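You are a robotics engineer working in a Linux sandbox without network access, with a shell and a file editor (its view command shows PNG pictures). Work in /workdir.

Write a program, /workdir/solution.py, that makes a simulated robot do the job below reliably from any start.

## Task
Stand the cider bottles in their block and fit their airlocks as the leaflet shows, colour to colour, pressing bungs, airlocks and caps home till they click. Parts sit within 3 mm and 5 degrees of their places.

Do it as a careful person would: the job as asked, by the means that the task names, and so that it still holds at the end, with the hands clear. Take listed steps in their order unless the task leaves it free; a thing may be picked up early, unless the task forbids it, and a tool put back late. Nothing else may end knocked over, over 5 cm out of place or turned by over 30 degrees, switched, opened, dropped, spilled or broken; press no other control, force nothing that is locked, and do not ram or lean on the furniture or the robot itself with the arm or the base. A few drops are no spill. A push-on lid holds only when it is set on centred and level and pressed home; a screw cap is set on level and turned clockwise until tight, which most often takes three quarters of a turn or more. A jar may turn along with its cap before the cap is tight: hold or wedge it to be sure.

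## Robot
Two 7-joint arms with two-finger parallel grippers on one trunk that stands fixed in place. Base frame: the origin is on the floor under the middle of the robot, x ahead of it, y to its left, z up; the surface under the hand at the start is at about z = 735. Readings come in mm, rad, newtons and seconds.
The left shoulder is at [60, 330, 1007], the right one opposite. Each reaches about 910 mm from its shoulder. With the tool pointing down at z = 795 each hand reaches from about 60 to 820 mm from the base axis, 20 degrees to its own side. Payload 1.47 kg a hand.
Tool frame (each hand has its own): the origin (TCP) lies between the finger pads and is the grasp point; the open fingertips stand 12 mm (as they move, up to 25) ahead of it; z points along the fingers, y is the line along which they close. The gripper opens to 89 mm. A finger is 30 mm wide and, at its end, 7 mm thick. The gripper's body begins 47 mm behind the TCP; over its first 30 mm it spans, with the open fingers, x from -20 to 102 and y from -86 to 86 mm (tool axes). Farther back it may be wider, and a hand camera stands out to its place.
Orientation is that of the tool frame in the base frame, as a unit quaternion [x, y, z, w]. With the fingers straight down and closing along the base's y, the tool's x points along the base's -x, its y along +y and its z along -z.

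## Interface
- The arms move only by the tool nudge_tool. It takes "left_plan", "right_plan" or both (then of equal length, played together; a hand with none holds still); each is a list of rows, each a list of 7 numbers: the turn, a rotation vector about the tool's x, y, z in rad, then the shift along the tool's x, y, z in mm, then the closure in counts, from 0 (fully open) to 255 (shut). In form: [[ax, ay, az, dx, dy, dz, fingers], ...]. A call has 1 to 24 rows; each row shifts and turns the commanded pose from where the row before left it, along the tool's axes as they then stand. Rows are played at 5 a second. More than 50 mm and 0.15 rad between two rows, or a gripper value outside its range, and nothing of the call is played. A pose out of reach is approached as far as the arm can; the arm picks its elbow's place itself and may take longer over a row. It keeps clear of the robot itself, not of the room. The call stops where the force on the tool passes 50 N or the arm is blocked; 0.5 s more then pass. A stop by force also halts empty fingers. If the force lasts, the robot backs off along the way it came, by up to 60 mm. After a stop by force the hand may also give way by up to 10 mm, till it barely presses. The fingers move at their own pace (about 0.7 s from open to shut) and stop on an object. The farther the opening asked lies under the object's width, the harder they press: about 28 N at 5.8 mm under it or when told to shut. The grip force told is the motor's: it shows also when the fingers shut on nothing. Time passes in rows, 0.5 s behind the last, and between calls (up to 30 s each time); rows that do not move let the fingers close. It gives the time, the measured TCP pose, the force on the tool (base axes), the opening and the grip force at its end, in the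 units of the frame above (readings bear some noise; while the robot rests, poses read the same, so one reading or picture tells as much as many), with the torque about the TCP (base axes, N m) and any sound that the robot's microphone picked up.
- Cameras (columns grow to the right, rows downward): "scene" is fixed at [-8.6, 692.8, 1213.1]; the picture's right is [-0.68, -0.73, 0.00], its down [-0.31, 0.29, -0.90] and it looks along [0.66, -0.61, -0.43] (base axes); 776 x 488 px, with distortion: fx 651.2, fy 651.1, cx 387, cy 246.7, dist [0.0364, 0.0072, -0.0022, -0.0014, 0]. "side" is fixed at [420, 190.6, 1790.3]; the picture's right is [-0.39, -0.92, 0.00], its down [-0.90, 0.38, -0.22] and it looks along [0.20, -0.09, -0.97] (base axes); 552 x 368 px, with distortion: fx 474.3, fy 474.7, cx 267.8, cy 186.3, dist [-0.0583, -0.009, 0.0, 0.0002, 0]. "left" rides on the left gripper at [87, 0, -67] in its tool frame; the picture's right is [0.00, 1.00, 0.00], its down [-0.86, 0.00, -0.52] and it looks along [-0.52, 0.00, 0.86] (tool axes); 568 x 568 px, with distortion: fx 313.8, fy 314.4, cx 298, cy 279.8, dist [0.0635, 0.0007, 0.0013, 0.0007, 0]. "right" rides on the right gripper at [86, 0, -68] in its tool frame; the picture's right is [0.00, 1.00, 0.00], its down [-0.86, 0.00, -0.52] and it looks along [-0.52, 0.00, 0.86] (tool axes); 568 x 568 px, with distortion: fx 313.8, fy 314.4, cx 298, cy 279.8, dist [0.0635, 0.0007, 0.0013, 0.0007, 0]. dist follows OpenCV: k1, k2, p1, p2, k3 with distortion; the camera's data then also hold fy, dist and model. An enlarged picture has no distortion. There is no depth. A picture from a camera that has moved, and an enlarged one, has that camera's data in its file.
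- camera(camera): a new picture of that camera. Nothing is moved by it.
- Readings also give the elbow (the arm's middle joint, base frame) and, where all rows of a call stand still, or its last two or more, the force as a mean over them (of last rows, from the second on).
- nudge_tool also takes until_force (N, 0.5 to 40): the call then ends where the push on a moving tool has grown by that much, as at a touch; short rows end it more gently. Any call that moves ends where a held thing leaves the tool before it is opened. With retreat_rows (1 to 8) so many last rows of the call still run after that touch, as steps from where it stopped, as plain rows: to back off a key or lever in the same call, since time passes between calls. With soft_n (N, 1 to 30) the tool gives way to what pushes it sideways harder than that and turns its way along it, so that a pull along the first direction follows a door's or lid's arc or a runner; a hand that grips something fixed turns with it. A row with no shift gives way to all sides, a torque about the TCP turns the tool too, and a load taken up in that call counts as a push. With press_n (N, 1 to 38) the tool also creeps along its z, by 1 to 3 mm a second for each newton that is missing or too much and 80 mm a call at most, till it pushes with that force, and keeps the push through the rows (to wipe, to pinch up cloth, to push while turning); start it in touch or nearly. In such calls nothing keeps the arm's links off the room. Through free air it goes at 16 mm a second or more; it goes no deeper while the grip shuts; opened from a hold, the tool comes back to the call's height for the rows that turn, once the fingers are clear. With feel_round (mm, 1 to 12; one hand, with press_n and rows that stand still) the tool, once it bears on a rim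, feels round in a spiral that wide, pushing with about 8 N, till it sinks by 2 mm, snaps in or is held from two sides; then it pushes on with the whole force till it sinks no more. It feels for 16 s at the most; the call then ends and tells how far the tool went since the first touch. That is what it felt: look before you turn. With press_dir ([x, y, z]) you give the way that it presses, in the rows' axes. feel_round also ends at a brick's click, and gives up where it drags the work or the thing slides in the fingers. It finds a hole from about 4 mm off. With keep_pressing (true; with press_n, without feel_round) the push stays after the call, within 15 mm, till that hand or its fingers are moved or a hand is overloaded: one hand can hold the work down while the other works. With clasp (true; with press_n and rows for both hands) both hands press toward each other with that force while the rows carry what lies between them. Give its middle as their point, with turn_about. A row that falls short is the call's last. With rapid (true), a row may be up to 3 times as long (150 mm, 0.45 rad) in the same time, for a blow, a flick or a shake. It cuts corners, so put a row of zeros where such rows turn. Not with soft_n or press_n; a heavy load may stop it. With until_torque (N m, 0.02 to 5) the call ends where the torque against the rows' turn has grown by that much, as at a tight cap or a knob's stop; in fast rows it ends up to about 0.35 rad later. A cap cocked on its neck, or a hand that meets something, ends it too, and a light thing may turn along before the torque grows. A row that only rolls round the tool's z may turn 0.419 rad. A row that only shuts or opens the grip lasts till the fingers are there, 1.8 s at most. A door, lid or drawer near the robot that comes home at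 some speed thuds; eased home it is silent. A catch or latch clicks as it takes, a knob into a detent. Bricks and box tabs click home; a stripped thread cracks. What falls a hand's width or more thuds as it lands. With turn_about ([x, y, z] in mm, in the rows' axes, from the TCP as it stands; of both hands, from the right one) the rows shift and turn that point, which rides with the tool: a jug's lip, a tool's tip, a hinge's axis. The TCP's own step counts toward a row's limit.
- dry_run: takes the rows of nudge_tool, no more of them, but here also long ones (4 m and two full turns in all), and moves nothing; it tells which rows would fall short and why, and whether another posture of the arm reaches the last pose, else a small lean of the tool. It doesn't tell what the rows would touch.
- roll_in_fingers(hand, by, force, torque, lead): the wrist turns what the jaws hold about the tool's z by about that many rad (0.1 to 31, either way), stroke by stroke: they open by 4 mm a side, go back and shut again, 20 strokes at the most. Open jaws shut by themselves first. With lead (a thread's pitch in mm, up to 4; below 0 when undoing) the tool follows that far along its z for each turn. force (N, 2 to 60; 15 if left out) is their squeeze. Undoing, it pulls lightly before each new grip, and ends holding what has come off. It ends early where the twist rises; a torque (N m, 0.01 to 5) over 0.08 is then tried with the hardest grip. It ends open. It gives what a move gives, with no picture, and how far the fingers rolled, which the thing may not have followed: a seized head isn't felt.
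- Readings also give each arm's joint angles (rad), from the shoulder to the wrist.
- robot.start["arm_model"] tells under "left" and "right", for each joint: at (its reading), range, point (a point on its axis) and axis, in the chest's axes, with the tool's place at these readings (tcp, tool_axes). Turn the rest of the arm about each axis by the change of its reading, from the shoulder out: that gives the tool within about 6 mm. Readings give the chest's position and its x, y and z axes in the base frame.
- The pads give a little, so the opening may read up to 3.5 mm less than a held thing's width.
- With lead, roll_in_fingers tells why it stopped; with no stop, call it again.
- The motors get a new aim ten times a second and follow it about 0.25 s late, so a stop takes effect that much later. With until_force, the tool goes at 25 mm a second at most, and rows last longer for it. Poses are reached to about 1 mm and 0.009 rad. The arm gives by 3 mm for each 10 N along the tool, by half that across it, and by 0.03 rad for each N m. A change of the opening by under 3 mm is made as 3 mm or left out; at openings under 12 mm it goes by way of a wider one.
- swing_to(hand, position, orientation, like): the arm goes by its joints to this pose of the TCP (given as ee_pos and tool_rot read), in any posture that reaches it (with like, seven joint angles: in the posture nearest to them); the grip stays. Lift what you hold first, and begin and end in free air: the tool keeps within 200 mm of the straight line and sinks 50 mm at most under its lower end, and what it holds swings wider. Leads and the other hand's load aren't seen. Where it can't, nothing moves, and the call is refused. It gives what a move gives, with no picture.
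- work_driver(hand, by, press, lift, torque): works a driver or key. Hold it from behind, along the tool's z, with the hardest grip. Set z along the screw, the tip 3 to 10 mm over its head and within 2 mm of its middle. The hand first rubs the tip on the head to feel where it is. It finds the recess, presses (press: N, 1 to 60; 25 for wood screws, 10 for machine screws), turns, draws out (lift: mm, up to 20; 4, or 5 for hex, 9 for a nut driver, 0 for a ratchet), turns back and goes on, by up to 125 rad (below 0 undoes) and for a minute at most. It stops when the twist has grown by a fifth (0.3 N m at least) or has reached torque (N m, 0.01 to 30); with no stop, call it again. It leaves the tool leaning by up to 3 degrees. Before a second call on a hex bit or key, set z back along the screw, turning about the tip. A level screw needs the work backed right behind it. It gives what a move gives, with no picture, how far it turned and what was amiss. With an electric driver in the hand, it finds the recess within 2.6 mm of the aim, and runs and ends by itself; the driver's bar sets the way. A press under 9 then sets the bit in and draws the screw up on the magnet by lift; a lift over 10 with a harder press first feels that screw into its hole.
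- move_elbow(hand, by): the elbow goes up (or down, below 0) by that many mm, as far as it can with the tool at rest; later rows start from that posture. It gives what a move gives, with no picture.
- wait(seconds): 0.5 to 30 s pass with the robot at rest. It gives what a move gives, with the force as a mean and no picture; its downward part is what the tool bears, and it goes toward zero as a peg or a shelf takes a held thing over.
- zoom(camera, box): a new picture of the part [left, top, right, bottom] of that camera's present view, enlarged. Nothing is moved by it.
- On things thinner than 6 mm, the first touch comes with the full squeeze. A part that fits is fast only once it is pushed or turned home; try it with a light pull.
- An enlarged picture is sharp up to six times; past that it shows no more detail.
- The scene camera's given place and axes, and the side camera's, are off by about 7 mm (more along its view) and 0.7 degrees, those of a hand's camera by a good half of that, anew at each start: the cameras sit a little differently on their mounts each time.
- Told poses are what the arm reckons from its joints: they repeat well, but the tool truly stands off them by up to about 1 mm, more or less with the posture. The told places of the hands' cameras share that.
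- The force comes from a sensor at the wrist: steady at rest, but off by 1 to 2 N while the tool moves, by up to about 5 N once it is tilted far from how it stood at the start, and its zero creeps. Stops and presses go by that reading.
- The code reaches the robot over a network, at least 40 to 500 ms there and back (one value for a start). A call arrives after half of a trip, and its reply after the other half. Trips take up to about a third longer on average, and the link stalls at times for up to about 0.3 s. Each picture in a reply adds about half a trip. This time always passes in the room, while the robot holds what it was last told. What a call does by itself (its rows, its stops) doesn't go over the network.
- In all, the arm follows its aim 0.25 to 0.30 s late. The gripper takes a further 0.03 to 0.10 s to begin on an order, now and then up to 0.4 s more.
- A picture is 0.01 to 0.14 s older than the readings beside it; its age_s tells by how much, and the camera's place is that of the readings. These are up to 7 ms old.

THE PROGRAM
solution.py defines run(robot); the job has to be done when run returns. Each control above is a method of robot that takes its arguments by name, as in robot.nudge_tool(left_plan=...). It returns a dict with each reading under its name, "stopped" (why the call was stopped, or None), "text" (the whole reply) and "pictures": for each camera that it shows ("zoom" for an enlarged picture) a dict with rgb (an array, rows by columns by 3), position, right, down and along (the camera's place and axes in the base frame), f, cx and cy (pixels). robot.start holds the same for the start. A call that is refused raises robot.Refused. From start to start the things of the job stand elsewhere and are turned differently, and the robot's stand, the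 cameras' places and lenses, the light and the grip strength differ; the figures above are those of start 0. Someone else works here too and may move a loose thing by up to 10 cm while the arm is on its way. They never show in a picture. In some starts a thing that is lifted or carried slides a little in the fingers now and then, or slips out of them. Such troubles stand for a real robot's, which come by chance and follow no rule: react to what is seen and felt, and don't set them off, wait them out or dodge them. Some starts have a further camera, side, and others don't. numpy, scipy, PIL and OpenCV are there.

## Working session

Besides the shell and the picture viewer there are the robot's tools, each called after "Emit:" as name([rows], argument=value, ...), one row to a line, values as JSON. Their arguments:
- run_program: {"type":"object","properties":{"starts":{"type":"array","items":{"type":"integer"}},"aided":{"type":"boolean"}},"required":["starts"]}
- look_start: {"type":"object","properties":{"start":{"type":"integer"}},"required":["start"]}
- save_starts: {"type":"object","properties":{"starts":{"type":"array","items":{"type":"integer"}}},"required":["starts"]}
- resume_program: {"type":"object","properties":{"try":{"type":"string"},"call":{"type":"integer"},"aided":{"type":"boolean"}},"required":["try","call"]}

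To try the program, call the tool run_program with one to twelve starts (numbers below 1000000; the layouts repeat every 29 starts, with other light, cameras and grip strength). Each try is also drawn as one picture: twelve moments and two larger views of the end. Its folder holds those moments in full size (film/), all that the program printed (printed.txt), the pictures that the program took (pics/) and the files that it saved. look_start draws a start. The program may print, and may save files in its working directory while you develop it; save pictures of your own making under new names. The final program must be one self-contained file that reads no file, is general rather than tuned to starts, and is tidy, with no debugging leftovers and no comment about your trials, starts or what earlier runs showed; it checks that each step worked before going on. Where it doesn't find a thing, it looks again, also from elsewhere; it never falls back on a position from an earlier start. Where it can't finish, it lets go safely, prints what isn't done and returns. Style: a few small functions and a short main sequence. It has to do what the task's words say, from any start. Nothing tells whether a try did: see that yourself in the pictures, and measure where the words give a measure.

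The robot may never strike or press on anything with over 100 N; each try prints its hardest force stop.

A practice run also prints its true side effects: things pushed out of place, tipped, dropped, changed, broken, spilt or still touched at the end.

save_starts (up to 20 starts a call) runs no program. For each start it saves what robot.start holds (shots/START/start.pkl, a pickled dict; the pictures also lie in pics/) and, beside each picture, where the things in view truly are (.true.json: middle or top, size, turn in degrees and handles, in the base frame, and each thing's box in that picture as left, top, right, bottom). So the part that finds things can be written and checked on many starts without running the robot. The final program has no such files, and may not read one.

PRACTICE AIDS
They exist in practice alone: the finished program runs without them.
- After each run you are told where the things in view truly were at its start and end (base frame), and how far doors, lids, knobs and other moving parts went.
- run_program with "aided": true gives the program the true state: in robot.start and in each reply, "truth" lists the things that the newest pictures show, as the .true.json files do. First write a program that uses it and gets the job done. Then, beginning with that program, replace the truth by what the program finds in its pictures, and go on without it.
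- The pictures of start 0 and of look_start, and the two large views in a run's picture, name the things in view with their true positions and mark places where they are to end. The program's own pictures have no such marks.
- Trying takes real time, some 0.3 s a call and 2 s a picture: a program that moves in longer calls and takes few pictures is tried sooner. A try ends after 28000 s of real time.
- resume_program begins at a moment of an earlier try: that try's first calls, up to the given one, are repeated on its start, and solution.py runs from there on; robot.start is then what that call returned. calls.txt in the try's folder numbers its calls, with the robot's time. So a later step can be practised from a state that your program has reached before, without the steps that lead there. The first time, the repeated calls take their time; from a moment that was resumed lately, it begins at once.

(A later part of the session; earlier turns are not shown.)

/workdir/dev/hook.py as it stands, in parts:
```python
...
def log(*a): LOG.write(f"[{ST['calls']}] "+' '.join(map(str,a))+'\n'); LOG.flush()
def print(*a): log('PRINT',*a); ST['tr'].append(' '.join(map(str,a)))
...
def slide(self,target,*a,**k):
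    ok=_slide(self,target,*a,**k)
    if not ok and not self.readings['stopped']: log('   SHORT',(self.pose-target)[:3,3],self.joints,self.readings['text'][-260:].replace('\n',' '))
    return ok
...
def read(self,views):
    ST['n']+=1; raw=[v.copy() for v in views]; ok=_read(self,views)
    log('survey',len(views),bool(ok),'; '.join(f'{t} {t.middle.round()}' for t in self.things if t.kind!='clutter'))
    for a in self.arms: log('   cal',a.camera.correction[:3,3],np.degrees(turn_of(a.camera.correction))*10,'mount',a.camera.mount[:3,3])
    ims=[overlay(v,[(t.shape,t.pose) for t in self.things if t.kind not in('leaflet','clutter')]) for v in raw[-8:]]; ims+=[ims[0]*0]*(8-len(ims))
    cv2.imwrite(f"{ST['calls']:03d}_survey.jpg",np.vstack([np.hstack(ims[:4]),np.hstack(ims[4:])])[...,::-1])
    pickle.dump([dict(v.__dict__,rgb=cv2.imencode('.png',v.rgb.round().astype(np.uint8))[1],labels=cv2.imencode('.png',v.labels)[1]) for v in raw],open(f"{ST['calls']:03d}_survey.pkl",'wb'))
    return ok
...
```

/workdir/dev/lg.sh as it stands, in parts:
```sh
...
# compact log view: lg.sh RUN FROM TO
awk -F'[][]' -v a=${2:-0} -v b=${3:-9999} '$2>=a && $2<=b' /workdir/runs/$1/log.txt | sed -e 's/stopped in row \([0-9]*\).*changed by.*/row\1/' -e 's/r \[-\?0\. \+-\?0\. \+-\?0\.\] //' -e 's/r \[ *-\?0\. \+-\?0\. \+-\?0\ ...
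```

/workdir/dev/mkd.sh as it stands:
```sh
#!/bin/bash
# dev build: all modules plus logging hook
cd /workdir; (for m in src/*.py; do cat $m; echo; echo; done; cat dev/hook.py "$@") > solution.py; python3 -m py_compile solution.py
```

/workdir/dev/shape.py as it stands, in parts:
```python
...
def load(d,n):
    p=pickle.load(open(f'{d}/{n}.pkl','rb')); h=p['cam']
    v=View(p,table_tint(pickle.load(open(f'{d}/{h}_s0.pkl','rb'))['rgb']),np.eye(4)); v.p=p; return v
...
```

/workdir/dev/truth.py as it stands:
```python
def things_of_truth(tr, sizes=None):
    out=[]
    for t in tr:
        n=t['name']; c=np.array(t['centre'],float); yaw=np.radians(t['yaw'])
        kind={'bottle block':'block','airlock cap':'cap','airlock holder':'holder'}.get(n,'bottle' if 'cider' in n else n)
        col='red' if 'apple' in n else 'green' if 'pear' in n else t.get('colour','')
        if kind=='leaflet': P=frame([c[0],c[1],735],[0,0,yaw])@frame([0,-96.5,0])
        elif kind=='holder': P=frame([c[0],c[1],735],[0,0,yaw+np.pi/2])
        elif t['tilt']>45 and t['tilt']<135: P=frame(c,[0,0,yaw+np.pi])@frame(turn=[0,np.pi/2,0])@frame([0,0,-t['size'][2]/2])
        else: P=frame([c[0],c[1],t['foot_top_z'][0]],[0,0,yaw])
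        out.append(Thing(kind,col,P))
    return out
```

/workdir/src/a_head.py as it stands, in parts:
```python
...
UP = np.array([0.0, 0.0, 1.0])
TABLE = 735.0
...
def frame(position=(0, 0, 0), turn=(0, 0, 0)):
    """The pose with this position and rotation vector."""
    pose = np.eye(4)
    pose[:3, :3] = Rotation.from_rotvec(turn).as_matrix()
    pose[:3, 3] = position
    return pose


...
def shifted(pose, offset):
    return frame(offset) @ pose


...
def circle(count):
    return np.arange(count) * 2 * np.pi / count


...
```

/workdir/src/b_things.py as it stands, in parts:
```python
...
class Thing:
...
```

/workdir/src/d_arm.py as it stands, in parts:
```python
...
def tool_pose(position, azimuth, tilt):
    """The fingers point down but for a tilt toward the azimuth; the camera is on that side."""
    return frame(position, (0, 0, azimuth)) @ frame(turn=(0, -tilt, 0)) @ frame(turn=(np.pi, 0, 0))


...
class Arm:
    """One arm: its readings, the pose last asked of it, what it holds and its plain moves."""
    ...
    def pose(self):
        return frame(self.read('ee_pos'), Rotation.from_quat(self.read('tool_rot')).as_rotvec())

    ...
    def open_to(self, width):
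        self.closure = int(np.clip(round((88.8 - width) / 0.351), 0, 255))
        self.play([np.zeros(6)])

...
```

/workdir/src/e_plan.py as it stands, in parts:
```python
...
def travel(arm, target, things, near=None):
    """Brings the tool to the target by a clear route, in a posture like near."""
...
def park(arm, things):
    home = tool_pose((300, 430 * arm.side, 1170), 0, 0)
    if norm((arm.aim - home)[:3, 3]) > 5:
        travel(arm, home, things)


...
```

View /workdir/runs/018_start2/film.png

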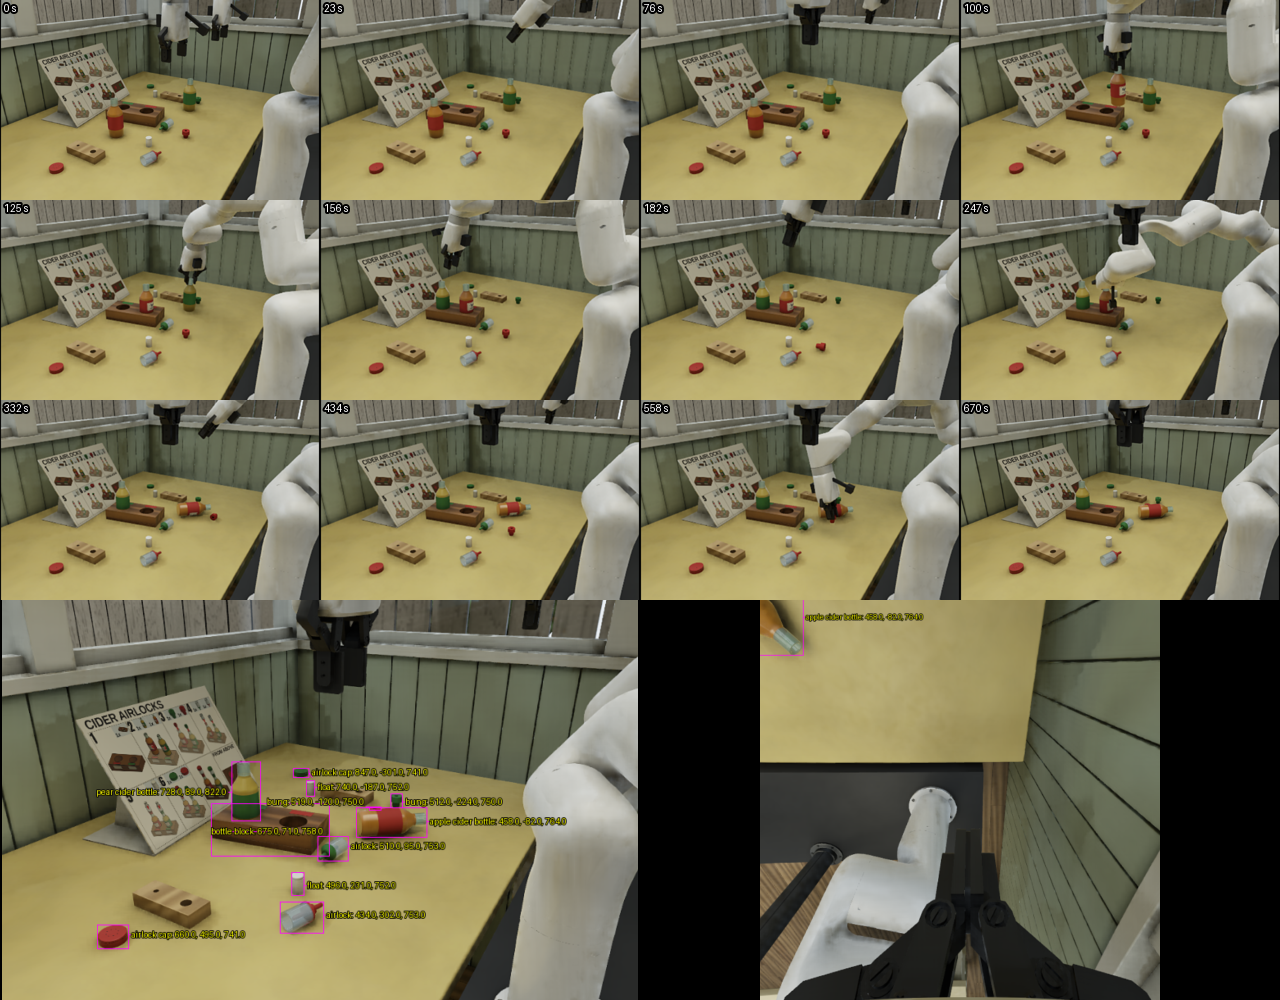

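```bash
cd /workdir && for s in 1 7 8 10; do echo "=== $s"; grep -n -B7 -A0 "PRINT Trouble" runs/018_start$s/log.txt | sed -e 's/^[0-9]*[-:]//' -e 's/  */ /g' | grep -v "cal \[" | cut -c1-230; done
```

```text
=== 1
[181] loc green airlock d [0.3 0.4 0.2] r [0. 0. 0.] sh0.50 n1 w45.3 err[0.6 0.7 0. ] tilt0/0
[181] == pick float [485. 147. 752.7] left cost 1.1 phi -15 
[188] loc float d [-2.8 -0.3 0. ] r [ 0. 0. -0.] sh0.76 n1 w32.5 err[-1.7 -0.3 0.7] tilt0/0
[188] bore float sh0.01
[191] loc float d [-0.1 0.2 0.2] r [ 0. 0. -0.] sh0.75 n1 w32.5 err[-1.9 -0.1 0.9] tilt0/0
[193] l {} F [-0.1 0.3 0. ] w 0.0 z 841.7 stopped in row 4 (left hand): the held thing left the tool; the commanded pose is now the 
[193] let_go float at [482.1 146.1 791.2] tilt 0.2
[195] PRINT Trouble: the float is not properly in the hand.
-
[305] loc red cap d [-0.6 0.4 -0.1] r [0. 0. 0.] sh0.80 n1 w52.1 err[-3.1 -0. 0.6] tilt0/0
[305] == pick green cap [504.6 -53.3 741.7] left cost 1.1 phi -15 
[310] loc green cap d [-2.7 -0. 0. ] r [-0. -0. -0.] sh0.69 n1 w52.1 err[-1.1 0.6 0.7] tilt0/0
[310] bore green cap sh0.03
[313] loc green cap d [-0. 0.2 0.4] r [-0. -0. -0.] sh0.76 n1 w52.1 err[-1.2 0.9 1.1] tilt0/0
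[316] grip green cap d [ 0.7 -1.3 -0.6] r [-0.1 -0.3 0.5] sh0.79 n5 w41.9 err[-1.5 0.6 0.4] tilt0/0
[318] l {} F [ 0.8 2.2 -0.6] w 0.0 z 956.6 thud stopped (left hand): the held thing left the tool; the commanded pose is now the measured 
[318] PRINT Trouble: the left arm was stopped on its way.
-
[358] grip green cap d [-0.5 0.2 0. ] r [-0. 0.2 -0.1] sh0.84 n5 w41.9 err[ 0.2 -0.3 1.9] tilt180/180
[364] grip green cap d [ 1.6 -0.3 0.4] r [ 0.1 -3.4 0.1] sh0.71 n5 w41.5 err[ 0.1 -2.4 -0.5] tilt87/87
[366] l {'until_force': 4} F [0.3 0.4 0. ] w 41.5 z 769.7 stopped in row 6 (left hand): the force on the tool changed by as much as was asked; the c
[366] let_go green cap at [460.2 -6.8 755.8] tilt 89.9
[368] == pick green cap [460.2 -0.3 756.1] left cost 2.3 phi -75 
[375] loc green cap d [ 8. -5.1 -0.1] r [0. 0. 0.6] sh0.06 n9 w52.1 err[ 3.2 -33.4 15. ] tilt90/180
[376] loc green cap d [ 8.6 -4.1 -0.1] r [0. 0. 1.3] sh0.05 n9 w52.1 err[ 3.8 -32.4 15. ] tilt90/180
[376] PRINT Trouble: the green cap is not where it was expected.
-
[404] bore green cap sh0.87
[404] == pick green cap [464.5 26. 742.6] left cost 5.3 phi 120 relay
[412] loc green cap d [-0.4 1.5 0.6] r [ 0. 0. -0.] sh0.79 n1 w52.1 err[-1. -0.5 2.2] tilt180/180
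[412] bore green cap sh0.92
[415] loc green cap d [0.1 0.7 0.4] r [ 0. 0. -0.] sh0.84 n1 w52.1 err[-0.9 0.2 2.6] tilt180/180
[418] grip green cap d [ 0. -0.9 0.1] r [ 0. -0.2 0.1] sh0.86 n5 w42.5 err[-0.8 -0.7 1.5] tilt180/180
[423] l {} F [-0.1 0.6 -0.8] w 0.0 z 816.1 stopped in row 1 (left hand): the held thing left the tool; the commanded pose is now the 
[423] PRINT Trouble: the green cap is not properly in the hand.
=== 7
[127] SHORT [ -4. 1.9 -24.1] [ 0.3 0.2 -0. 1.9 -0. 0.8 0.1] gles: [-0.382, -0.651, -0.007, 2.019, -0.005, 1.773, -0.387] right_elbow: [-65.9, -279.8, 1272.0] left joints allow a turn about the tool's z of: [3.142, -3.142] chest po
[128] loc green bung d [-0.2 -0.1 -0.3] r [0. 0. 0.] sh0.69 n1 w38.9 err[-0.3 -0.2 0.2] tilt0/0
[128] == pick red airlock [523.6 73. 752.5] left cost 2.9 phi 75 
[134] loc red airlock d [ 0.3 -1.3 -0.1] r [-0. -0. -1.2] sh0.55 n1 w45.5 err[ 0.9 -0.4 -0.6] tilt90/90
[137] loc red airlock d [ 0.1 -0.2 0.5] r [ 0. -0. -0.] sh0.56 n1 w45.5 err[ 1. -0.6 -0.1] tilt90/90
[140] grip red airlock d [-0.5 -1.3 0.1] r [ 0.1 -1.3 0. ] sh0.60 n5 w34.4 err[ 0.5 -1.1 -0.3] tilt89/89
[142] l {} F [0. 1.2 0.2] w 0.0 z 995.7 thud stopped (left hand): the held thing left the tool; the commanded pose is now the measured 
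[142] PRINT Trouble: the left arm was stopped on its way.
-
[220] inserted green airlock rel seat [ 0.4 -0.6 0.2] w 34.4 t 725
[220] let_go green airlock at [642.6 145. 892.4] tilt 1.5
[222] SHORT [ -0.8 -0.9 -14. ] [-0.3 1.4 1.2 2.1 -0.1 -1. -1.2] ngles: [-0.29, 1.351, 1.244, 2.117, -0.133, -1.018, -1.159] right_elbow: [352.1, -365.1, 1054.0] right joints allow a turn about the tool's z of: [5.061, -5.061] ches
[223] loc green airlock d [-0.5 -0.2 -0.1] r [0. 0. 0.] sh0.54 n1 w45.5 err[-1.3 0.3 1.8] tilt0/0
[223] == pick float [474.2 215.3 752.7] left cost 1.2 phi -15 
[231] loc float d [-8.2 6.9 -0. ] r [-0. 0. -0.] sh0.01 n9 w32.0 err[-46. -66.8 0.7] tilt0/0
[232] loc float d [ 0.2 -11.3 -0. ] r [-0. -0. -0.] sh0.01 n9 w32.0 err[-37.6 -85. 0.7] tilt180/0
[232] PRINT Trouble: the float is not where it was expected.
-
[352] let_go green cap at [460.7 0.3 735.8] tilt 0.1
[354] == pick green cap [460.7 0.3 741.7] right cost 1.5 phi 30 
[359] loc green cap d [ 1.1 3.9 -0.6] r [ 0. 0. -0.] sh0.89 n1 w52.0 err[-0.2 2.2 0.1] tilt0/0
[359] bore green cap sh0.07
[362] loc green cap d [ 0.2 -0.1 -0.2] r [ 0. 0. -0.] sh0.84 n1 w52.0 err[ 0. 2.1 -0. ] tilt0/0
[364] r {} F [1.2 0.2 0.3] w 0.0 z 818.8 stopped in row 4 (right hand): the held thing left the tool; the commanded pose is now the
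[364] let_go green cap at [462.4 4.1 789.8] tilt 0.0
[366] PRINT Trouble: the green cap is not properly in the hand.
=== 8
[164] SHORT [ -1.5 0.3 -18.9] [-0.1 0.9 0.2 1. 0.9 1.3 1.4] , 1.775, -0.387] right_elbow: [-65.9, -280.1, 1271.9] left joints allow a turn about the tool's z of: [4.887, -1.745] chest position: [0.0, 0.0, 1007.0] chest axes: [[1.0
[165] loc red airlock d [ 0.1 -0.1 0.3] r [0. 0. 0.] sh0.40 n9 w45.6 err[-0.3 0.2 -0.6] tilt0/0
[165] == pick green airlock [ 493.5 -209. 752.5] left cost 2.0 phi -75 
[172] loc green airlock d [-3.2 -1.8 -0.3] r [ 0. -0. -0.1] sh0.51 n1 w45.6 err[-1.7 -0.9 -0.8] tilt90/90
[175] loc green airlock d [-0. -0.3 0.3] r [-0. -0. -0.1] sh0.54 n1 w45.6 err[-1.7 -1.2 -0.5] tilt90/90
[177] l {} F [ 0.6 0.6 -0.2] w 1.6 z 825.5 stopped in row 4 (left hand): the held thing left the tool; the commanded pose is now the 
[177] let_go green airlock at [ 527.3 -215.3 808.4] tilt 90.0
[179] PRINT Trouble: the green airlock is not properly in the hand.
-
[325] loc red cap d [ 0.1 -0.4 -0.5] r [0. 0. 0.] sh0.86 n1 w51.6 err[-2.2 0.7 -0.1] tilt0/0
[325] == pick green cap [431.8 71.9 741.7] right cost 1.1 phi 15 
[332] loc green cap d [-0.7 -0.7 -0.6] r [ 0. -0. -0.] sh0.90 n1 w52.4 err[1.1 0.1 0.1] tilt0/0
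[332] bore green cap sh0.05
[335] loc green cap d [-0.5 -0.5 -0.4] r [ 0. -0. -0.] sh0.91 n1 w52.4 err[ 0.6 -0.3 -0.3] tilt0/0
[338] grip green cap d [ 0.8 -0.2 -0.1] r [ 0.1 0.4 -0.1] sh0.90 n5 w42.8 err[ 0.6 0.4 -0.9] tilt0/0
[341] r {} F [0.1 0.2 0.3] w 0.0 z 997.3 thud stopped (right hand): the held thing left the tool; the commanded pose is now the measured
[341] PRINT Trouble: the right arm was stopped on its way.
-
[380] grip green cap d [-0.7 -0.1 0.4] r [-0. 2.1 -0. ] sh0.78 n5 w42.8 err[ 0.1 -0. 0.5] tilt178/180
[386] grip green cap d [ 1.1 0.1 -0. ] r [-0. -1.3 -0.1] sh0.81 n5 w42.8 err[ 0.3 0.9 -1.2] tilt89/88
[388] r {'until_force': 4} F [-0.4 0.6 0.6] w 42.8 z 766.9 stopped in row 6 (right hand): the force on the tool changed by as much as was asked; the 
[388] let_go green cap at [460.3 -13.4 755.1] tilt 89.7
[390] == pick green cap [460.3 -19.9 756.1] right cost 2.1 phi -75 
[397] loc green cap d [ 8.1 -2.4 0.2] r [-0. -0. 0.3] sh0.06 n9 w52.8 err[ 7.4 24.7 15.2] tilt90/180
[398] loc green cap d [-4.6 -4.4 0.2] r [-0. -0. 4.5] sh0.06 n9 w52.8 err[-5.3 22.7 15.3] tilt90/180
[398] PRINT Trouble: the green cap is not where it was expected.
-
[440] grip green cap d [-0.3 -0.3 0.3] r [0. 0.9 0.1] sh0.81 n5 w42.8 err[-0.4 0. 0.3] tilt179/180
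[447] grip green cap d [1.1 0.6 1.6] r [-0. -0.2 -0.2] sh0.81 n5 w42.8 err[ 0. 1.3 -1.4] tilt90/89
[449] r {'until_force': 4} F [0.2 0.5 0.7] w 42.8 z 767.8 stopped in row 6 (right hand): the force on the tool changed by as much as was asked; the 
[449] let_go green cap at [460. -13.6 755.2] tilt 90.0
[451] == pick green cap [460. -20.1 756.1] right cost 2.4 phi 30 
[457] loc green cap d [ 6.2 -18.2 -0.2] r [-0. -0. -8.4] sh0.13 n9 w52.0 err[11.2 9.7 14.9] tilt90/180
[458] loc green cap d [ 4.8 -16.1 -0.2] r [ -0. 0. -10.7] sh0.16 n9 w52.0 err[ 9.8 11.8 14.9] tilt90/180
[458] PRINT Trouble: the green cap is not where it was expected.
=== 10
[169] SHORT [ -1. 1. -12.3] [ 0.5 0.3 0. 2.8 -0. -1.2 0. ] gles: [-0.384, -0.653, -0.005, 2.021, -0.005, 1.773, -0.386] right_elbow: [-66.0, -278.9, 1272.1] left joints allow a turn about the tool's z of: [5.061, -5.061] chest pos
[170] loc red airlock d [0. 0.4 0.2] r [0. 0. 0.] sh0.51 n1 w45.5 err[1. 0.8 1.2] tilt0/0
[170] == pick green airlock [776.9 132.1 752.5] left cost 3.5 phi -105 
[176] loc green airlock d [-0.3 0.1 0.1] r [ 0. 0. -0.5] sh0.63 n1 w45.5 err[ 1.6 1.2 -0.4] tilt90/90
[179] loc green airlock d [-0.1 0. 0.1] r [0. 0. 0.] sh0.61 n1 w45.5 err[ 1.4 1.2 -0.4] tilt90/90
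[182] grip green airlock d [ 0.6 -0.4 -0.8] r [ 0.1 0.3 -0.1] sh0.56 n5 w35.7 err[1.3 0.5 0.1] tilt90/90
[190] loc green bung d [0. 0. 0.] r [0. 0. 0.] sh0.00 n9 w35.7 err[1.3 0.4 0.4] tilt0/0
[190] PRINT Trouble: the green bung is not where it was expected.
```

```bash
cd /workdir && cat > dev/z1.py <<'E'
import pickle,glob,sys,numpy as np
np.set_printoptions(precision=1,suppress=True)
for d in sorted(glob.glob('runs/'+sys.argv[1]+'*')):
    fs=sorted(glob.glob(d+'/*_loc_cap.pkl'))
    if not fs: continue
    t=pickle.load(open(fs[-1],'rb'))['truth']
    out=[]
    for a in [x for x in t if x['name']=='airlock']:
        for n in ('float','airlock cap','bung'):
            c=[x for x in t if x['name']==n]
            if not c: continue
            f=min(c,key=lambda x:np.linalg.norm(np.subtract(x['centre'],a['centre'])))
            e=np.subtract(f['centre'],a['centre'])
            out.append(f"{n[-5:]} {np.hypot(*e[:2]):.1f} dz{e[2]:.1f} t{f['tilt']:.0f}")
    print(d[5:],' | '.join(out))
print(t[1])
E
python3 dev/z1.py 01[578]
```

```text
015_start0 float 1.0 dz14.0 t0 | k cap 0.0 dz35.0 t0 | bung 0.0 dz-33.0 t0 | float 2.0 dz14.0 t0 | k cap 0.0 dz35.0 t0 | bung 0.0 dz-32.0 t0
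015_start14 float 3.0 dz14.0 t0 | k cap 0.0 dz35.0 t0 | bung 0.0 dz-32.0 t0 | float 1.0 dz14.0 t0 | k cap 0.0 dz35.0 t0 | bung 0.0 dz-32.0 t0
015_start3 float 1.4 dz14.0 t0 | k cap 0.0 dz35.0 t0 | bung 0.0 dz-32.0 t0 | float 1.4 dz14.0 t0 | k cap 0.0 dz35.0 t0 | bung 0.0 dz-32.0 t0
015_start5 float 2.0 dz14.0 t0 | k cap 1.4 dz40.0 t13 | bung 0.0 dz-32.0 t0 | float 2.0 dz14.0 t0 | k cap 0.0 dz35.0 t0 | bung 0.0 dz-32.0 t0
017_start14 float 1.4 dz14.0 t0 | k cap 0.0 dz35.0 t0 | bung 0.0 dz-32.0 t0 | float 2.0 dz14.0 t0 | k cap 0.0 dz35.0 t0 | bung 0.0 dz-32.0 t0
018_start1 float 1.0 dz14.0 t0 | k cap 0.0 dz35.0 t0 | bung 0.0 dz-32.0 t0 | float 3.0 dz14.0 t0 | k cap 0.0 dz35.0 t0 | bung 0.0 dz-32.0 t0
018_start10 float 1.0 dz14.0 t0 | k cap 0.0 dz35.0 t0 | bung 0.0 dz-32.0 t0 | float 0.0 dz14.0 t0 | k cap 0.0 dz35.0 t0 | bung 0.0 dz-32.0 t0
018_start11 float 0.0 dz14.0 t0 | k cap 0.0 dz35.0 t0 | bung 0.0 dz-32.0 t0 | float 1.0 dz14.0 t0 | k cap 0.0 dz35.0 t0 | bung 0.0 dz-32.0 t0
018_start4 float 1.0 dz14.0 t0 | k cap 0.0 dz35.0 t0 | bung 0.0 dz-32.0 t0 | float 1.4 dz14.0 t0 | k cap 0.0 dz35.0 t0 | bung 0.0 dz-32.0 t0
018_start6 float 1.0 dz14.0 t0 | k cap 0.0 dz35.0 t0 | bung 0.0 dz-32.0 t0 | float 2.8 dz14.0 t0 | k cap 0.0 dz35.0 t0 | bung 0.0 dz-32.0 t0
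018_start7 float 1.0 dz14.0 t0 | k cap 0.0 dz35.0 t0 | bung 0.0 dz-32.0 t0 | float 1.4 dz14.0 t0 | k cap 0.0 dz35.0 t0 | bung 0.0 dz-32.0 t0
018_start8 float 1.0 dz14.0 t0 | k cap 0.0 dz35.0 t0 | bung 0.0 dz-32.0 t0 | float 1.4 dz14.0 t0 | k cap 0.0 dz35.0 t0 | bung 0.0 dz-32.0 t0
{'name': 'apple cider bottle', 'centre': [743.0, 54.0, 822.0], 'size': [58.0, 58.0, 150.0], 'yaw': -71.0, 'tilt': 0, 'foot_top_z': [747.0, 897.0]}
```

```bash
cd /workdir && for r in 015_start14 018_start1 018_start6 018_start4 018_start11 015_start5; do echo "== $r"; grep -B4 -A2 "let_go float" runs/$r/log.txt | grep -v "SHORT\|inserted\|==" | sed -e 's/  */ /g' | cut -c1-150; done
```

```text
== 015_start14
[193] grip float d [ 0.3 -0. 0.3] r [ 0.1 -1.8 0. ] sh0.61 n1 w22.5 err[1.5 1.6 0.5] tilt2/1
[198] loc red airlock d [-0. -1.4 0.6] r [0. 0.2 0. ] sh0.64 n1 w22.5 err[0.1 0.7 0.3] tilt0/0
[201] grip float d [-1.5 -0.4 1. ] r [0.4 2. 0.1] sh0.57 n1 w22.5 err[ 1.1 0.3 -0.1] tilt2/2
[203] let_go float at [642.1 96.1 943.7] tilt 0.2
[206] loc float d [-1.6 -1.2 0.3] r [0. 0. 0.] sh0.57 n1 w32.5 err[0.6 0.6 0.6] tilt0/0
--
[218] grip float d [-0.4 -0.1 1.7] r [-0. 0.5 0. ] sh0.54 n1 w22.8 err[ 0.6 0.3 -0.4] tilt1/0
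[223] loc green airlock d [0.5 0. 1.1] r [-0.1 -0.1 0. ] sh0.68 n1 w22.8 err[ 0.9 -0.7 1.2] tilt0/0
[226] grip float d [-1. 0.7 0.5] r [-0.2 1.4 -0.3] sh0.64 n1 w22.8 err[-0.9 -0.8 -0.8] tilt1/1
[228] let_go float at [639.3 -16.8 945.1] tilt 0.3
[231] loc float d [ 0. -0.2 0.3] r [0. 0. 0.] sh0.63 n1 w32.8 err[-0.1 -0.9 1.5] tilt0/0
== 018_start1
[188] loc float d [-2.8 -0.3 0. ] r [ 0. 0. -0.] sh0.76 n1 w32.5 err[-1.7 -0.3 0.7] tilt0/0
[188] bore float sh0.01
[191] loc float d [-0.1 0.2 0.2] r [ 0. 0. -0.] sh0.75 n1 w32.5 err[-1.9 -0.1 0.9] tilt0/0
[193] l {} F [-0.1 0.3 0. ] w 0.0 z 841.7 stopped in row 4 (left hand): the held thing left the tool; the commanded pose is now the 
[193] let_go float at [482.1 146.1 791.2] tilt 0.2
[195] PRINT Trouble: the float is not properly in the hand.
[219] survey 8 True block [716. 157. 758.]; red bottle [725. 210. 823.]; green bottle [717. 97. 822.]; red bung [723. 210. 896.]; green bung [718. 99.
--
[232] grip float d [ 0.4 -1.1 0.7] r [-0.3 -0.8 0.3] sh0.74 n5 w22.9 err[-1. 1.2 1. ] tilt1/0
[235] loc red airlock d [1.7 1. 1.2] r [-0. 0. 0.] sh0.65 n1 w22.9 err[1.3 0.1 1.3] tilt0/0
[238] grip float d [-0.1 1.3 0.4] r [ 0. 0.2 -0.4] sh0.87 n5 w22.9 err[ 1.3 -0.3 0.8] tilt0/1
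[240] let_go float at [724.3 211. 944.6] tilt 0.2
[243] loc float d [ 0.1 0.3 -0. ] r [0. 0. 0.] sh0.74 n1 w32.9 err[ 1.4 -0.6 1.2] tilt0/0
--
[259] grip float d [-0. -0.8 -0.7] r [-0.1 1.1 -0.6] sh0.82 n5 w22.9 err[-0.3 1.5 -0.3] tilt89/89
[262] loc green airlock d [-0.9 -0.1 1.3] r [-0.1 -0.2 0. ] sh0.57 n1 w22.9 err[ 0.7 -0.5 1.2] tilt0/0
[267] grip float d [ 1.2 1.3 -1.5] r [0. 0. 0.2] sh0.85 n5 w22.9 err[-0.8 -0.2 2.3] tilt0/1
[269] let_go float at [717.7 100.2 944.8] tilt 0.1
[272] loc float d [-0. 2.4 0.5] r [0. 0. 0.] sh0.59 n9 w32.9 err[ 0.6 -0.1 1.6] tilt0/0
== 018_start6
[216] grip float d [-0.3 -1.1 -0. ] r [ 0.3 -0.8 0. ] sh0.82 n5 w22.8 err[ 0.9 -2.6 1.8] tilt1/0
[221] loc red airlock d [-1.9 2.7 1.7] r [1.5 4.2 0. ] sh0.74 n1 w22.8 err[-1.4 -0. 2.2] tilt4/0
[224] grip float d [-0.7 0.8 -0. ] r [-0.1 -0. 0. ] sh0.90 n5 w22.8 err[ 1.4 -0.6 1.4] tilt0/1
[226] let_go float at [725.3 64.6 945.6] tilt 0.1
[229] loc float d [-0.9 -0.4 0.1] r [0. 0. 0.] sh0.79 n1 w32.8 err[ 1.5 -1.4 2.2] tilt0/0
--
[237] loc float d [ 0.1 0.4 -0.2] r [ 0. 0. -0.] sh0.81 n1 w32.4 err[1.6 1.3 0.6] tilt0/0
[240] grip float d [-0.1 0.5 0.3] r [-0.1 0.3 0. ] sh0.85 n5 w22.8 err[ 1.2 1. -0.7] tilt0/0
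[245] grip float d [-0.2 -0.3 0.2] r [ 0.1 -0. 0. ] sh0.87 n5 w22.8 err[-0.2 1.4 -0.4] tilt0/0
[247] r {'until_force': 4} F [ 0.1 -0.3 0.7] w 22.8 z 785.2 stopped in row 6 (right hand): the force on the tool changed by as much as was asked; the 
[247] let_go float at [460.4 0. 734.7] tilt 0.2
[252] loc float d [-0.5 1.2 -0.2] r [ 0. -0. -0.] sh0.83 n1 w32.4 err[0. 2.2 0.5] tilt0/0
--
[258] grip float d [0.1 0.4 0.3] r [-0.4 -1.6 0.3] sh0.80 n5 w22.8 err[ 0. 2.9 -1.2] tilt2/0
[263] loc green airlock d [-1.5 2. -0.5] r [ 0. -0.5 0. ] sh0.58 n1 w22.8 err[-1.2 1.5 0.7] tilt1/0
[266] grip float d [-0.2 0.3 0.3] r [-0.2 -0.5 0.2] sh0.82 n5 w22.8 err[-1.1 1.9 0.1] tilt1/2
[268] let_go float at [631.5 134. 943.5] tilt 0.2
[271] loc float d [-0.3 1.8 -0.3] r [0. 0. 0.] sh0.55 n9 w32.8 err[0.1 1.3 0.3] tilt0/0
== 018_start4
[197] grip float d [ 0.2 1.1 -0.8] r [-0. -1.1 -0. ] sh0.82 n5 w22.8 err[0.6 2.8 0.2] tilt1/0
[202] loc red airlock d [-0.4 -1.3 2.3] r [0.4 1.4 0. ] sh0.71 n1 w22.8 err[0.8 0.1 1.5] tilt1/0
[205] grip float d [-1.6 -0.7 0.4] r [ 0. -0.1 -0. ] sh0.84 n5 w22.8 err[ 1.6 -0.4 0.7] tilt0/1
[207] let_go float at [524.1 74. 944.8] tilt 0.2
[210] loc float d [-0.4 1.3 -0.1] r [0. 0. 0.] sh0.78 n1 w31.9 err[1.3 0.1 1.3] tilt0/0
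--
[222] grip float d [-0.1 1.6 -1. ] r [-0.1 -2.5 0.5] sh0.81 n5 w22.8 err[-1.6 1.9 -0.1] tilt2/0
[225] loc green airlock d [0.3 2.3 0.4] r [-0.1 -0.3 0. ] sh0.62 n1 w22.8 err[-0.2 1.9 1.1] tilt0/0
[228] grip float d [ 0.4 -0.3 0.2] r [ 0.4 0. -0.3] sh0.72 n5 w22.8 err[-0.7 1.4 -0.3] tilt1/2
[230] let_go float at [414. 85.2 943.9] tilt 0.1
[233] loc float d [0.4 0.4 0. ] r [0. 0. 0.] sh0.51 n9 w32.9 err[-1. 1.4 1. ] tilt0/0
== 018_start11
[223] grip float d [-1. -0.5 -0.2] r [ 0. -2.1 -0.2] sh0.81 n5 w22.4 err[-0.2 -0.3 -1.3] tilt2/0
[225] loc red airlock d [ 0.8 -1.4 0.9] r [-0.1 -0.2 0. ] sh0.58 n1 w22.4 err[ 0.3 0.1 -0. ] tilt0/0
[228] grip float d [0.4 0.3 0.2] r [ 0.2 -0.1 -0. ] sh0.82 n5 w22.4 err[-0.1 -0. -0.2] tilt0/2
[230] let_go float at [540. 13.7 943. ] tilt 0.2
[233] loc float d [ 0. -0.2 0.1] r [0. 0. 0.] sh0.61 n1 w32.3 err[ 0.2 -0.1 -0. ] tilt0/0
--
[243] grip float d [ 0.9 -0.4 -1.5] r [ 0.4 -1. 0.2] sh0.78 n5 w22.4 err[ 0.6 -0.4 -0.1] tilt1/0
[247] loc green airlock d [-0.9 -2.4 0.9] r [-3. 1.9 0. ] sh0.67 n1 w22.4 err[-1.2 -2.2 0.9] tilt4/0
[250] grip float d [-0.5 0.3 0.1] r [-0.1 -0.1 -0.1] sh0.88 n5 w22.4 err[1. 0.5 1. ] tilt0/1
[252] let_go float at [438.9 61.7 943.8] tilt 0.3
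[255] loc float d [ 0. -0.4 -0.1] r [0. 0. 0.] sh0.75 n1 w32.3 err[ 0.1 -0.6 0.6] tilt0/0
== 015_start5
[192] grip float d [ 2.8 0.6 -3.3] r [-0.1 -6.1 -0. ] sh0.42 n1 w22.6 err[ 0.2 -3.5 2.7] tilt6/0
[197] loc red airlock d [-1.7 0.1 1.1] r [-0.1 0.1 0. ] sh0.67 n1 w21.8 err[-0.6 1.1 1.4] tilt0/0
[200] grip float d [ 0. -0.4 -0.8] r [ 0.1 0.2 -0. ] sh0.46 n1 w21.8 err[2.2 1.9 4.5] tilt0/6
[202] let_go float at [581.1 37.5 946.7] tilt 0.4
[205] loc float d [-0.8 -0.1 0.3] r [0. 0. 0.] sh0.45 n1 w32.4 err[-0.3 1.1 1.6] tilt0/0
--
[216] grip float d [ 3.4 0.2 -3.4] r [-0.1 -5.8 0. ] sh0.41 n2 w22.6 err[3.2 2.9 3.7] tilt6/0
[218] loc green airlock d [-0. 1.1 -0.2] r [-0.1 0.1 0. ] sh0.65 n1 w22.6 err[-0.6 0.8 1.6] tilt0/0
[221] grip float d [ 0.2 -0.6 -0.3] r [ 0.2 0. -0.1] sh0.47 n1 w22.6 err[1.7 3. 3.8] tilt0/6
[223] let_go float at [470.3 59.8 946.6] tilt 0.2
[226] loc float d [-0.4 2.1 0.2] r [0. 0. 0.] sh0.56 n1 w32.8 err[-1. 1. 1.7] tilt0/0
```

```bash
cd /workdir && cat dev/x4.py | head -40; sed -n '226,236p' runs/018_start4/calls.txt | cut -c1-150
```

```text
# practice: mess the parts up (lying / upside down), then stop
_ito=is_turned_over
def is_turned_over(part,view): _ito(part,view); return False
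def turn(bench,part,tilts):
    for tilt in tilts:
        moves=[]
        picks=[Reaches(arm,part,part.pose,bench.things) for arm in bench.arms]
        for spot in free_spots(part,bench.things):
            for ang in circle(4 if tilt%180 else 1):
                pose=lowered(part,frame(spot,(0,0,ang))@frame(turn=(0,np.radians(tilt),0))@frame(-part.height/2*UP),TABLE)
                m=cheapest(r.best_toward(pose,bench.things) for r in picks); m.spot=pose; moves.append(m)
            if cheapest(moves).cost<8: break
        m=cheapest(moves)
        if m.cost==np.inf: log('no way',part,tilt); return
        pick(m,part,bench.things); put_down(m.arm,[m.spot],bench.things)
        with suppress(Trouble): locate(m.arm,part,bench.things,table_play(part,1))
def _run(robot):
    readings=dict(robot.start); left,right=Arm(robot,'left',readings),Arm(robot,'right',readings); left.other,right.other=right,left
    bench=Bench([left,right]); bench.survey()
    P=lambda k,i:[t for t in bench.others if t.kind==k][i]
    for part,tilts in ((P('cap',0),(90,180)),(P('float',0),(90,180)),(P('cap',1),(90,)),(P('float',1),(90,)),(P('bung',0),(90,180))):
        try: turn(bench,part,tilts)
        except Trouble as e: print(e); free_hands(bench)
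    for a in bench.arms: park(a,bench.things)
    log('MESSED'); bench.survey()
226 341.4 s swing_to
227 342.4 s nudge_tool
228 342.5 s zoom
229 343.6 s nudge_tool
230 346.4 s nudge_tool
231 347.4 s nudge_tool
232 349.1 s nudge_tool
233 349.1 s zoom
234 352.7 s swing_to
235 354.7 s swing_to
236 355.7 s nudge_tool
```

```bash
cd /workdir && cat > dev/x5.py <<'E'
# practice: how much play has the float in the airlock
def _run(robot):
    readings=dict(robot.start); left,right=Arm(robot,'left',readings),Arm(robot,'right',readings); left.other,right.other=right,left
    th=[Thing('clutter','',frame((300,0,TABLE+75)))]
    for a in (left,right):
        a.closure=int(round((88.8-a.width)/.351)); a.slide(shifted(a.aim,70*UP))
    park(right,th)
    arm=left; arm.open_to(50)
    top=tool_pose((523.3,73.2,891+55+24-5.5+5),-np.pi/2,0)
    travel(arm,shifted(top,90*UP),th); arm.slide(top,until_force=6); arm.open_to(0); log('w',arm.width)
    arm.slide(shifted(top,130*UP))
    def sample_(tag):
        rows=[]
        for i in range(14):
            arm.slide(shifted(arm.aim,(0.37,0.23,0.61)))
            t=robot.zoom(camera='left',box=[0,0,567,567])['truth']
            P=lambda n:np.array(min([x for x in t if n==x['name']],key=lambda x:norm(x['centre']-arm.pose[:3,3]))['centre'])
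            rows.append((P('float')-P('airlock'))@arm.pose[:3,:3])
        log(tag,np.mean(rows,0).round(2).tolist(),[ (x['name'],x['tilt']) for x in t if norm(x['centre']-arm.pose[:3,3])<100],arm.pose[2,2])
    sample_('upright')
    for s in (1,-1):
        p=arm.aim
        arm.slide(p@frame(turn=(0,s*1.0,0))); arm.slide(arm.aim); sample_(f'tilt{s}')
        arm.slide(p); sample_('back')
E
dev/mkd.sh dev/x5.py
```

```text
(no output)
```

Emit:
resume_program(try="018_start4", call=233, aided=true)

```text
start 4: the program ran to its end; ended at 445 s after 157 calls; force stops 0; side effects: cider apple airlock is still touched; picture: runs/019_start4/film.png
truly, at the start (base frame, mm): bottle block middle [468.0, 83.0, 758.0], turned 175.0 degrees; apple cider bottle middle [768.0, 372.0, 810.0], turned 34.0 degrees; float middle [768.0, 3.0, 752.0], turned 23.0 degrees; pear cider bottle middle [775.0, -173.0, 810.0], turned -106.0 degrees; float middle [698.0, 53.0, 752.0], turned 88.0 degrees; bung middle [443.0, 244.0, 750.0], turned 80.0 degrees; airlock middle [603.0, 254.0, 753.0], turned -116.0 degrees; airlock cap middle [686.0, -37.0, 741.0], turned 10.0 degrees; bung middle [514.0, -117.0, 750.0], turned 113.0 degrees; airlock middle [691.0, -354.0, 753.0], turned 52.0 degrees; airlock cap middle [411.0, -222.0, 741.0], turned -23.0 degrees; airlock holder middle [644.0, 340.0, 748.0], turned -90.0 degrees; airlock holder middle [644.0, -260.0, 748.0], turned -90.0 degrees
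truly, at the end (base frame, mm): bottle block middle [469.0, 83.0, 758.0], turned 175.0 degrees; apple cider bottle middle [539.0, 97.0, 974.0], turned -5.0 degrees; float middle [415.0, 84.0, 942.0], turned 12.0 degrees; pear cider bottle middle [414.0, 83.0, 822.0], turned 132.0 degrees; float middle [539.0, 85.0, 1094.0], turned -55.0 degrees; bung middle [539.0, 89.0, 1048.0], turned -21.0 degrees; airlock middle [539.0, 85.0, 1080.0], turned 45.0 degrees; airlock cap middle [686.0, -37.0, 741.0], turned 10.0 degrees; bung middle [414.0, 83.0, 896.0], turned 93.0 degrees; airlock middle [414.0, 83.0, 928.0], turned -119.0 degrees; airlock cap middle [411.0, -222.0, 741.0], turned -23.0 degrees
calls 85
```

```bash
cd /workdir && cut -c1-330 runs/019_start4/log.txt
```

```text
[8] w 35.3
[23] upright [-1.46, 0.04, -14.0] [('float', 0), ('bung', 0), ('airlock', 0)] -0.9999919976152892
[39] tilt1 [10.03, -0.3, -10.03] [('float', 7), ('bung', 7), ('airlock', 7)] -0.5429197857111423
[54] back [-2.4, -0.01, -13.85] [('float', 8), ('bung', 8), ('airlock', 8)] -0.9999959988076448
[69]    SHORT [ 0.1  2.4 -4.5] [ 0.9  0.9 -0.6  0.4 -0.4  2.2 -1.3] [-0.367, -0.653, -0.012, 2.021, -0.01, 1.772, -0.382] right_elbow: [-68.1, -281.9, 1271.9] left joints allow a turn about the tool's z of: [1.571, -4.538] chest position: [0.1, 0.0, 1007.0] chest axes: [[1.0, 0.0, -0.0001], [0.0, 1.0, 0.0], [0.0001, 0.0, 1.0]]
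[70] tilt-1 [-10.07, 0.17, -9.75] [('float', 4), ('bung', 4), ('airlock', 4)] -0.6565546858045235
[85] back [0.66, 0.27, -14.0] [('float', 6), ('bung', 6), ('airlock', 6)] -0.9999979994138284
[85] cpu 2 wall 309
```

```bash
cd /workdir && cat > dev/x5.py <<'E'
# practice: how much play has the float in the airlock
def _run(robot):
    readings=dict(robot.start); left,right=Arm(robot,'left',readings),Arm(robot,'right',readings); left.other,right.other=right,left
    arm=min((left,right),key=lambda a:abs(a.width-22.5)); arm.closure=255; home=arm.aim
    def truth():
        t=robot.zoom(camera=arm.name,box=[0,0,567,567])['truth']
        P=lambda n:min([x for x in t if n==x['name']],key=lambda x:norm(x['centre']-arm.pose[:3,3]))
        return P('float'),P('airlock')
    log(truth())
    for ang in circle(4)+.3:
        d=np.array([np.cos(ang),np.sin(ang),0]); rows=[]
        for r in np.arange(4.5,7.6,.5):
            arm.slide(shifted(home,r*d),step=2); f,a=truth(); rows.append((np.subtract(f['centre'],a['centre']))@d)
        log(round(ang,1),np.round(rows,1),np.mean(rows).round(2),f['tilt'],a['tilt'],arm.read('force'))
        arm.slide(home,step=2)
E
dev/mkd.sh dev/x5.py
```

```text
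(no output)
```

Emit:
resume_program(try="018_start4", call=207, aided=true)

```text
start 4: the program ran to its end; ended at 351 s after 63 calls; force stops 0; side effects: cider pear float is still touched; picture: runs/020_start4/film.png
truly, at the start (base frame, mm): bottle block middle [468.0, 83.0, 758.0], turned 175.0 degrees; apple cider bottle middle [768.0, 372.0, 810.0], turned 34.0 degrees; float middle [768.0, 3.0, 752.0], turned 23.0 degrees; pear cider bottle middle [775.0, -173.0, 810.0], turned -106.0 degrees; float middle [698.0, 53.0, 752.0], turned 88.0 degrees; bung middle [443.0, 244.0, 750.0], turned 80.0 degrees; airlock middle [603.0, 254.0, 753.0], turned -116.0 degrees; airlock cap middle [686.0, -37.0, 741.0], turned 10.0 degrees; bung middle [514.0, -117.0, 750.0], turned 113.0 degrees; airlock middle [691.0, -354.0, 753.0], turned 52.0 degrees; airlock cap middle [411.0, -222.0, 741.0], turned -23.0 degrees; airlock holder middle [644.0, 340.0, 748.0], turned -90.0 degrees; airlock holder middle [644.0, -260.0, 748.0], turned -90.0 degrees
truly, at the end (base frame, mm): bottle block middle [469.0, 83.0, 758.0], turned 175.0 degrees; apple cider bottle middle [523.0, 73.0, 822.0], turned 3.0 degrees; float middle [768.0, 3.0, 752.0], turned 23.0 degrees; pear cider bottle middle [414.0, 83.0, 822.0], turned 132.0 degrees; float middle [523.0, 73.0, 962.0], turned -46.0 degrees; bung middle [523.0, 73.0, 896.0], turned -13.0 degrees; airlock middle [523.0, 73.0, 928.0], turned 53.0 degrees; airlock cap middle [686.0, -37.0, 741.0], turned 10.0 degrees; bung middle [414.0, 83.0, 896.0], turned 93.0 degrees; airlock middle [414.0, 83.0, 928.0], turned -119.0 degrees; airlock cap middle [411.0, -222.0, 741.0], turned -23.0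 degrees; airlock holder middle [644.0, 340.0, 748.0], turned -90.0 degrees; airlock holder middle [644.0, -260.0, 748.0], turned -90.0 degrees; leaflet middle [934.0, 133.0, 868.0], turned -88.0 degrees
calls 32
```

```bash
cd /workdir && cut -c1-330 runs/020_start4/log.txt
```

```text
[0] ({'name': 'float', 'centre': [523.0, 74.0, 963.0], 'size': [23.0, 22.0, 35.0], 'yaw': -46.0, 'tilt': 1, 'foot_top_z': [945.0, 980.0]}, {'name': 'airlock', 'centre': [523.0, 73.0, 928.0], 'size': [36.0, 36.0, 75.0], 'yaw': 53.0, 'tilt': 0, 'foot_top_z': [891.0, 966.0]})
[7] 0.3 [3.5 3.5 3.2 3.5 3.5 4.4 4.4] 3.69 1 1 [-1.  -0.1 -0.1]
[15] 1.9 [3.5 4.1 4.1 4.4 4.1 3.5 4.1] 3.97 1 2 [-0.2 -0.8 -0.5]
[23] 3.4 [3.8 3.8 4.1 3.8 3.8 4.1 4.1] 3.95 1 1 [0.4 0.2 0. ]
[31] 5.0 [3.2 3.2 2.9 3.2 3.2 4.1 3.2] 3.26 1 1 [-0.3  0.7 -0.2]
[32] cpu 1 wall 127
```

```bash
cd /workdir && cat mont.py; cat dev/y6.py; cat dev/w.py; python3 - <<'E'
import cv2,numpy as np
fs=['018_start1/238_grip_float','018_start1/243_loc_float','018_start1/267_grip_float','018_start1/272_loc_float','018_start6/266_grip_float','018_start6/271_loc_float','018_start4/205_grip_float','018_start4/210_loc_float']
ims=[cv2.resize(cv2.imread(f'runs/{f}.jpg'),(400,400)) for f in fs]
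cv2.imwrite('m.png',np.vstack([np.hstack(ims[:4]),np.hstack(ims[4:])]))
E
```

```text
import sys
from PIL import Image
def mont(files,out,cols=2,scale=1.0):
    ims=[Image.open(f).convert('RGB') for f in files]
    ims=[i.resize((int(i.width*scale),int(i.height*scale)),Image.LANCZOS) for i in ims]
    w=max(i.width for i in ims);h=max(i.height for i in ims)
    rows=(len(ims)+cols-1)//cols
    W=Image.new('RGB',(w*cols,h*rows))
    for k,i in enumerate(ims): W.paste(i,((k%cols)*w,(k//cols)*h))
    W.save(out)
if __name__=='__main__':
    mont(sys.argv[4:],sys.argv[1],int(sys.argv[2]),float(sys.argv[3]))
exec(open('/workdir/dev/w.py').read())
ims=[]
for f in sys.argv[1:]:
    r=rec(glob.glob(f'/workdir/runs/{f}_*.pkl')[0],True); v=r['view']; t=r['t']
    pose,sh=refine(t,[v],r['spread'],r['reaches'],r['pivot']); ims.append(overlay(v,[(t.shape,pose)])); print(f,round(sh,2),np.degrees(turn_of(pose@inv(t.pose))))
montage(ims,min(len(ims),4),340)
import sys,pickle,glob,time,os
for m in sorted(glob.glob('/workdir/src/*.py')): exec(open(m).read())
exec(open('/workdir/dev/truth.py').read())
from PIL import Image
np.set_printoptions(precision=2,suppress=True,linewidth=220)
L=pickle.load(open('/workdir/dev/layouts.pkl','rb'))
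def rec(f,mask=False):
    r=pickle.load(open(f,'rb')); p=dict(r['pic'],rgb=cv2.imdecode(r['png'],1)); v=View(p,r['tint'],np.eye(4)); v.pose=r['pose']; v.raw=p['rgb']
    if mask: v.labels[np.unpackbits(r['hidden']).reshape(v.labels.shape)>0]=HIDDEN
    r['view']=v; r['t']=Thing(*r['thing']); return r
def overlay(v,items,k=1):
    im=cv2.resize(np.clip(v.rgb,0,255).astype(np.uint8),None,fx=k,fy=k)
    for shape,pose in items:
        o=Outline(v,shape,pose,1.0)
        good=(o.strengths*(np.abs(o.offsets)<.3+.6*o.grain)).max(1) if len(o.points) else []
        for p,g in zip(o.pixels,good): cv2.circle(im,tuple(np.round(((p+.5)*k-.5)*16).astype(int)),20,(0,255,255) if g>.4 else (255,0,255),-1,cv2.LINE_AA,4)
    return im
def montage(ims,cols,size=420,name='m.png'):
    ims=[cv2.resize(i,(size,size),interpolation=cv2.INTER_AREA) for i in ims]; ims+=[ims[0]*0]*(-len(ims)%cols)
    Image.fromarray(np.vstack([np.hstack(ims[i:i+cols]) for i in range(0,len(ims),cols)])).save(name)
def survey(f):
    out=[]
    for d in pickle.load(open(f,'rb')):
        v=View.__new__(View); v.__dict__.update(d,rgb=cv2.imdecode(d['rgb'],1).astype(np.float32),labels=cv2.imdecode(d['labels'],0)); out.append(v)
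    return out
```

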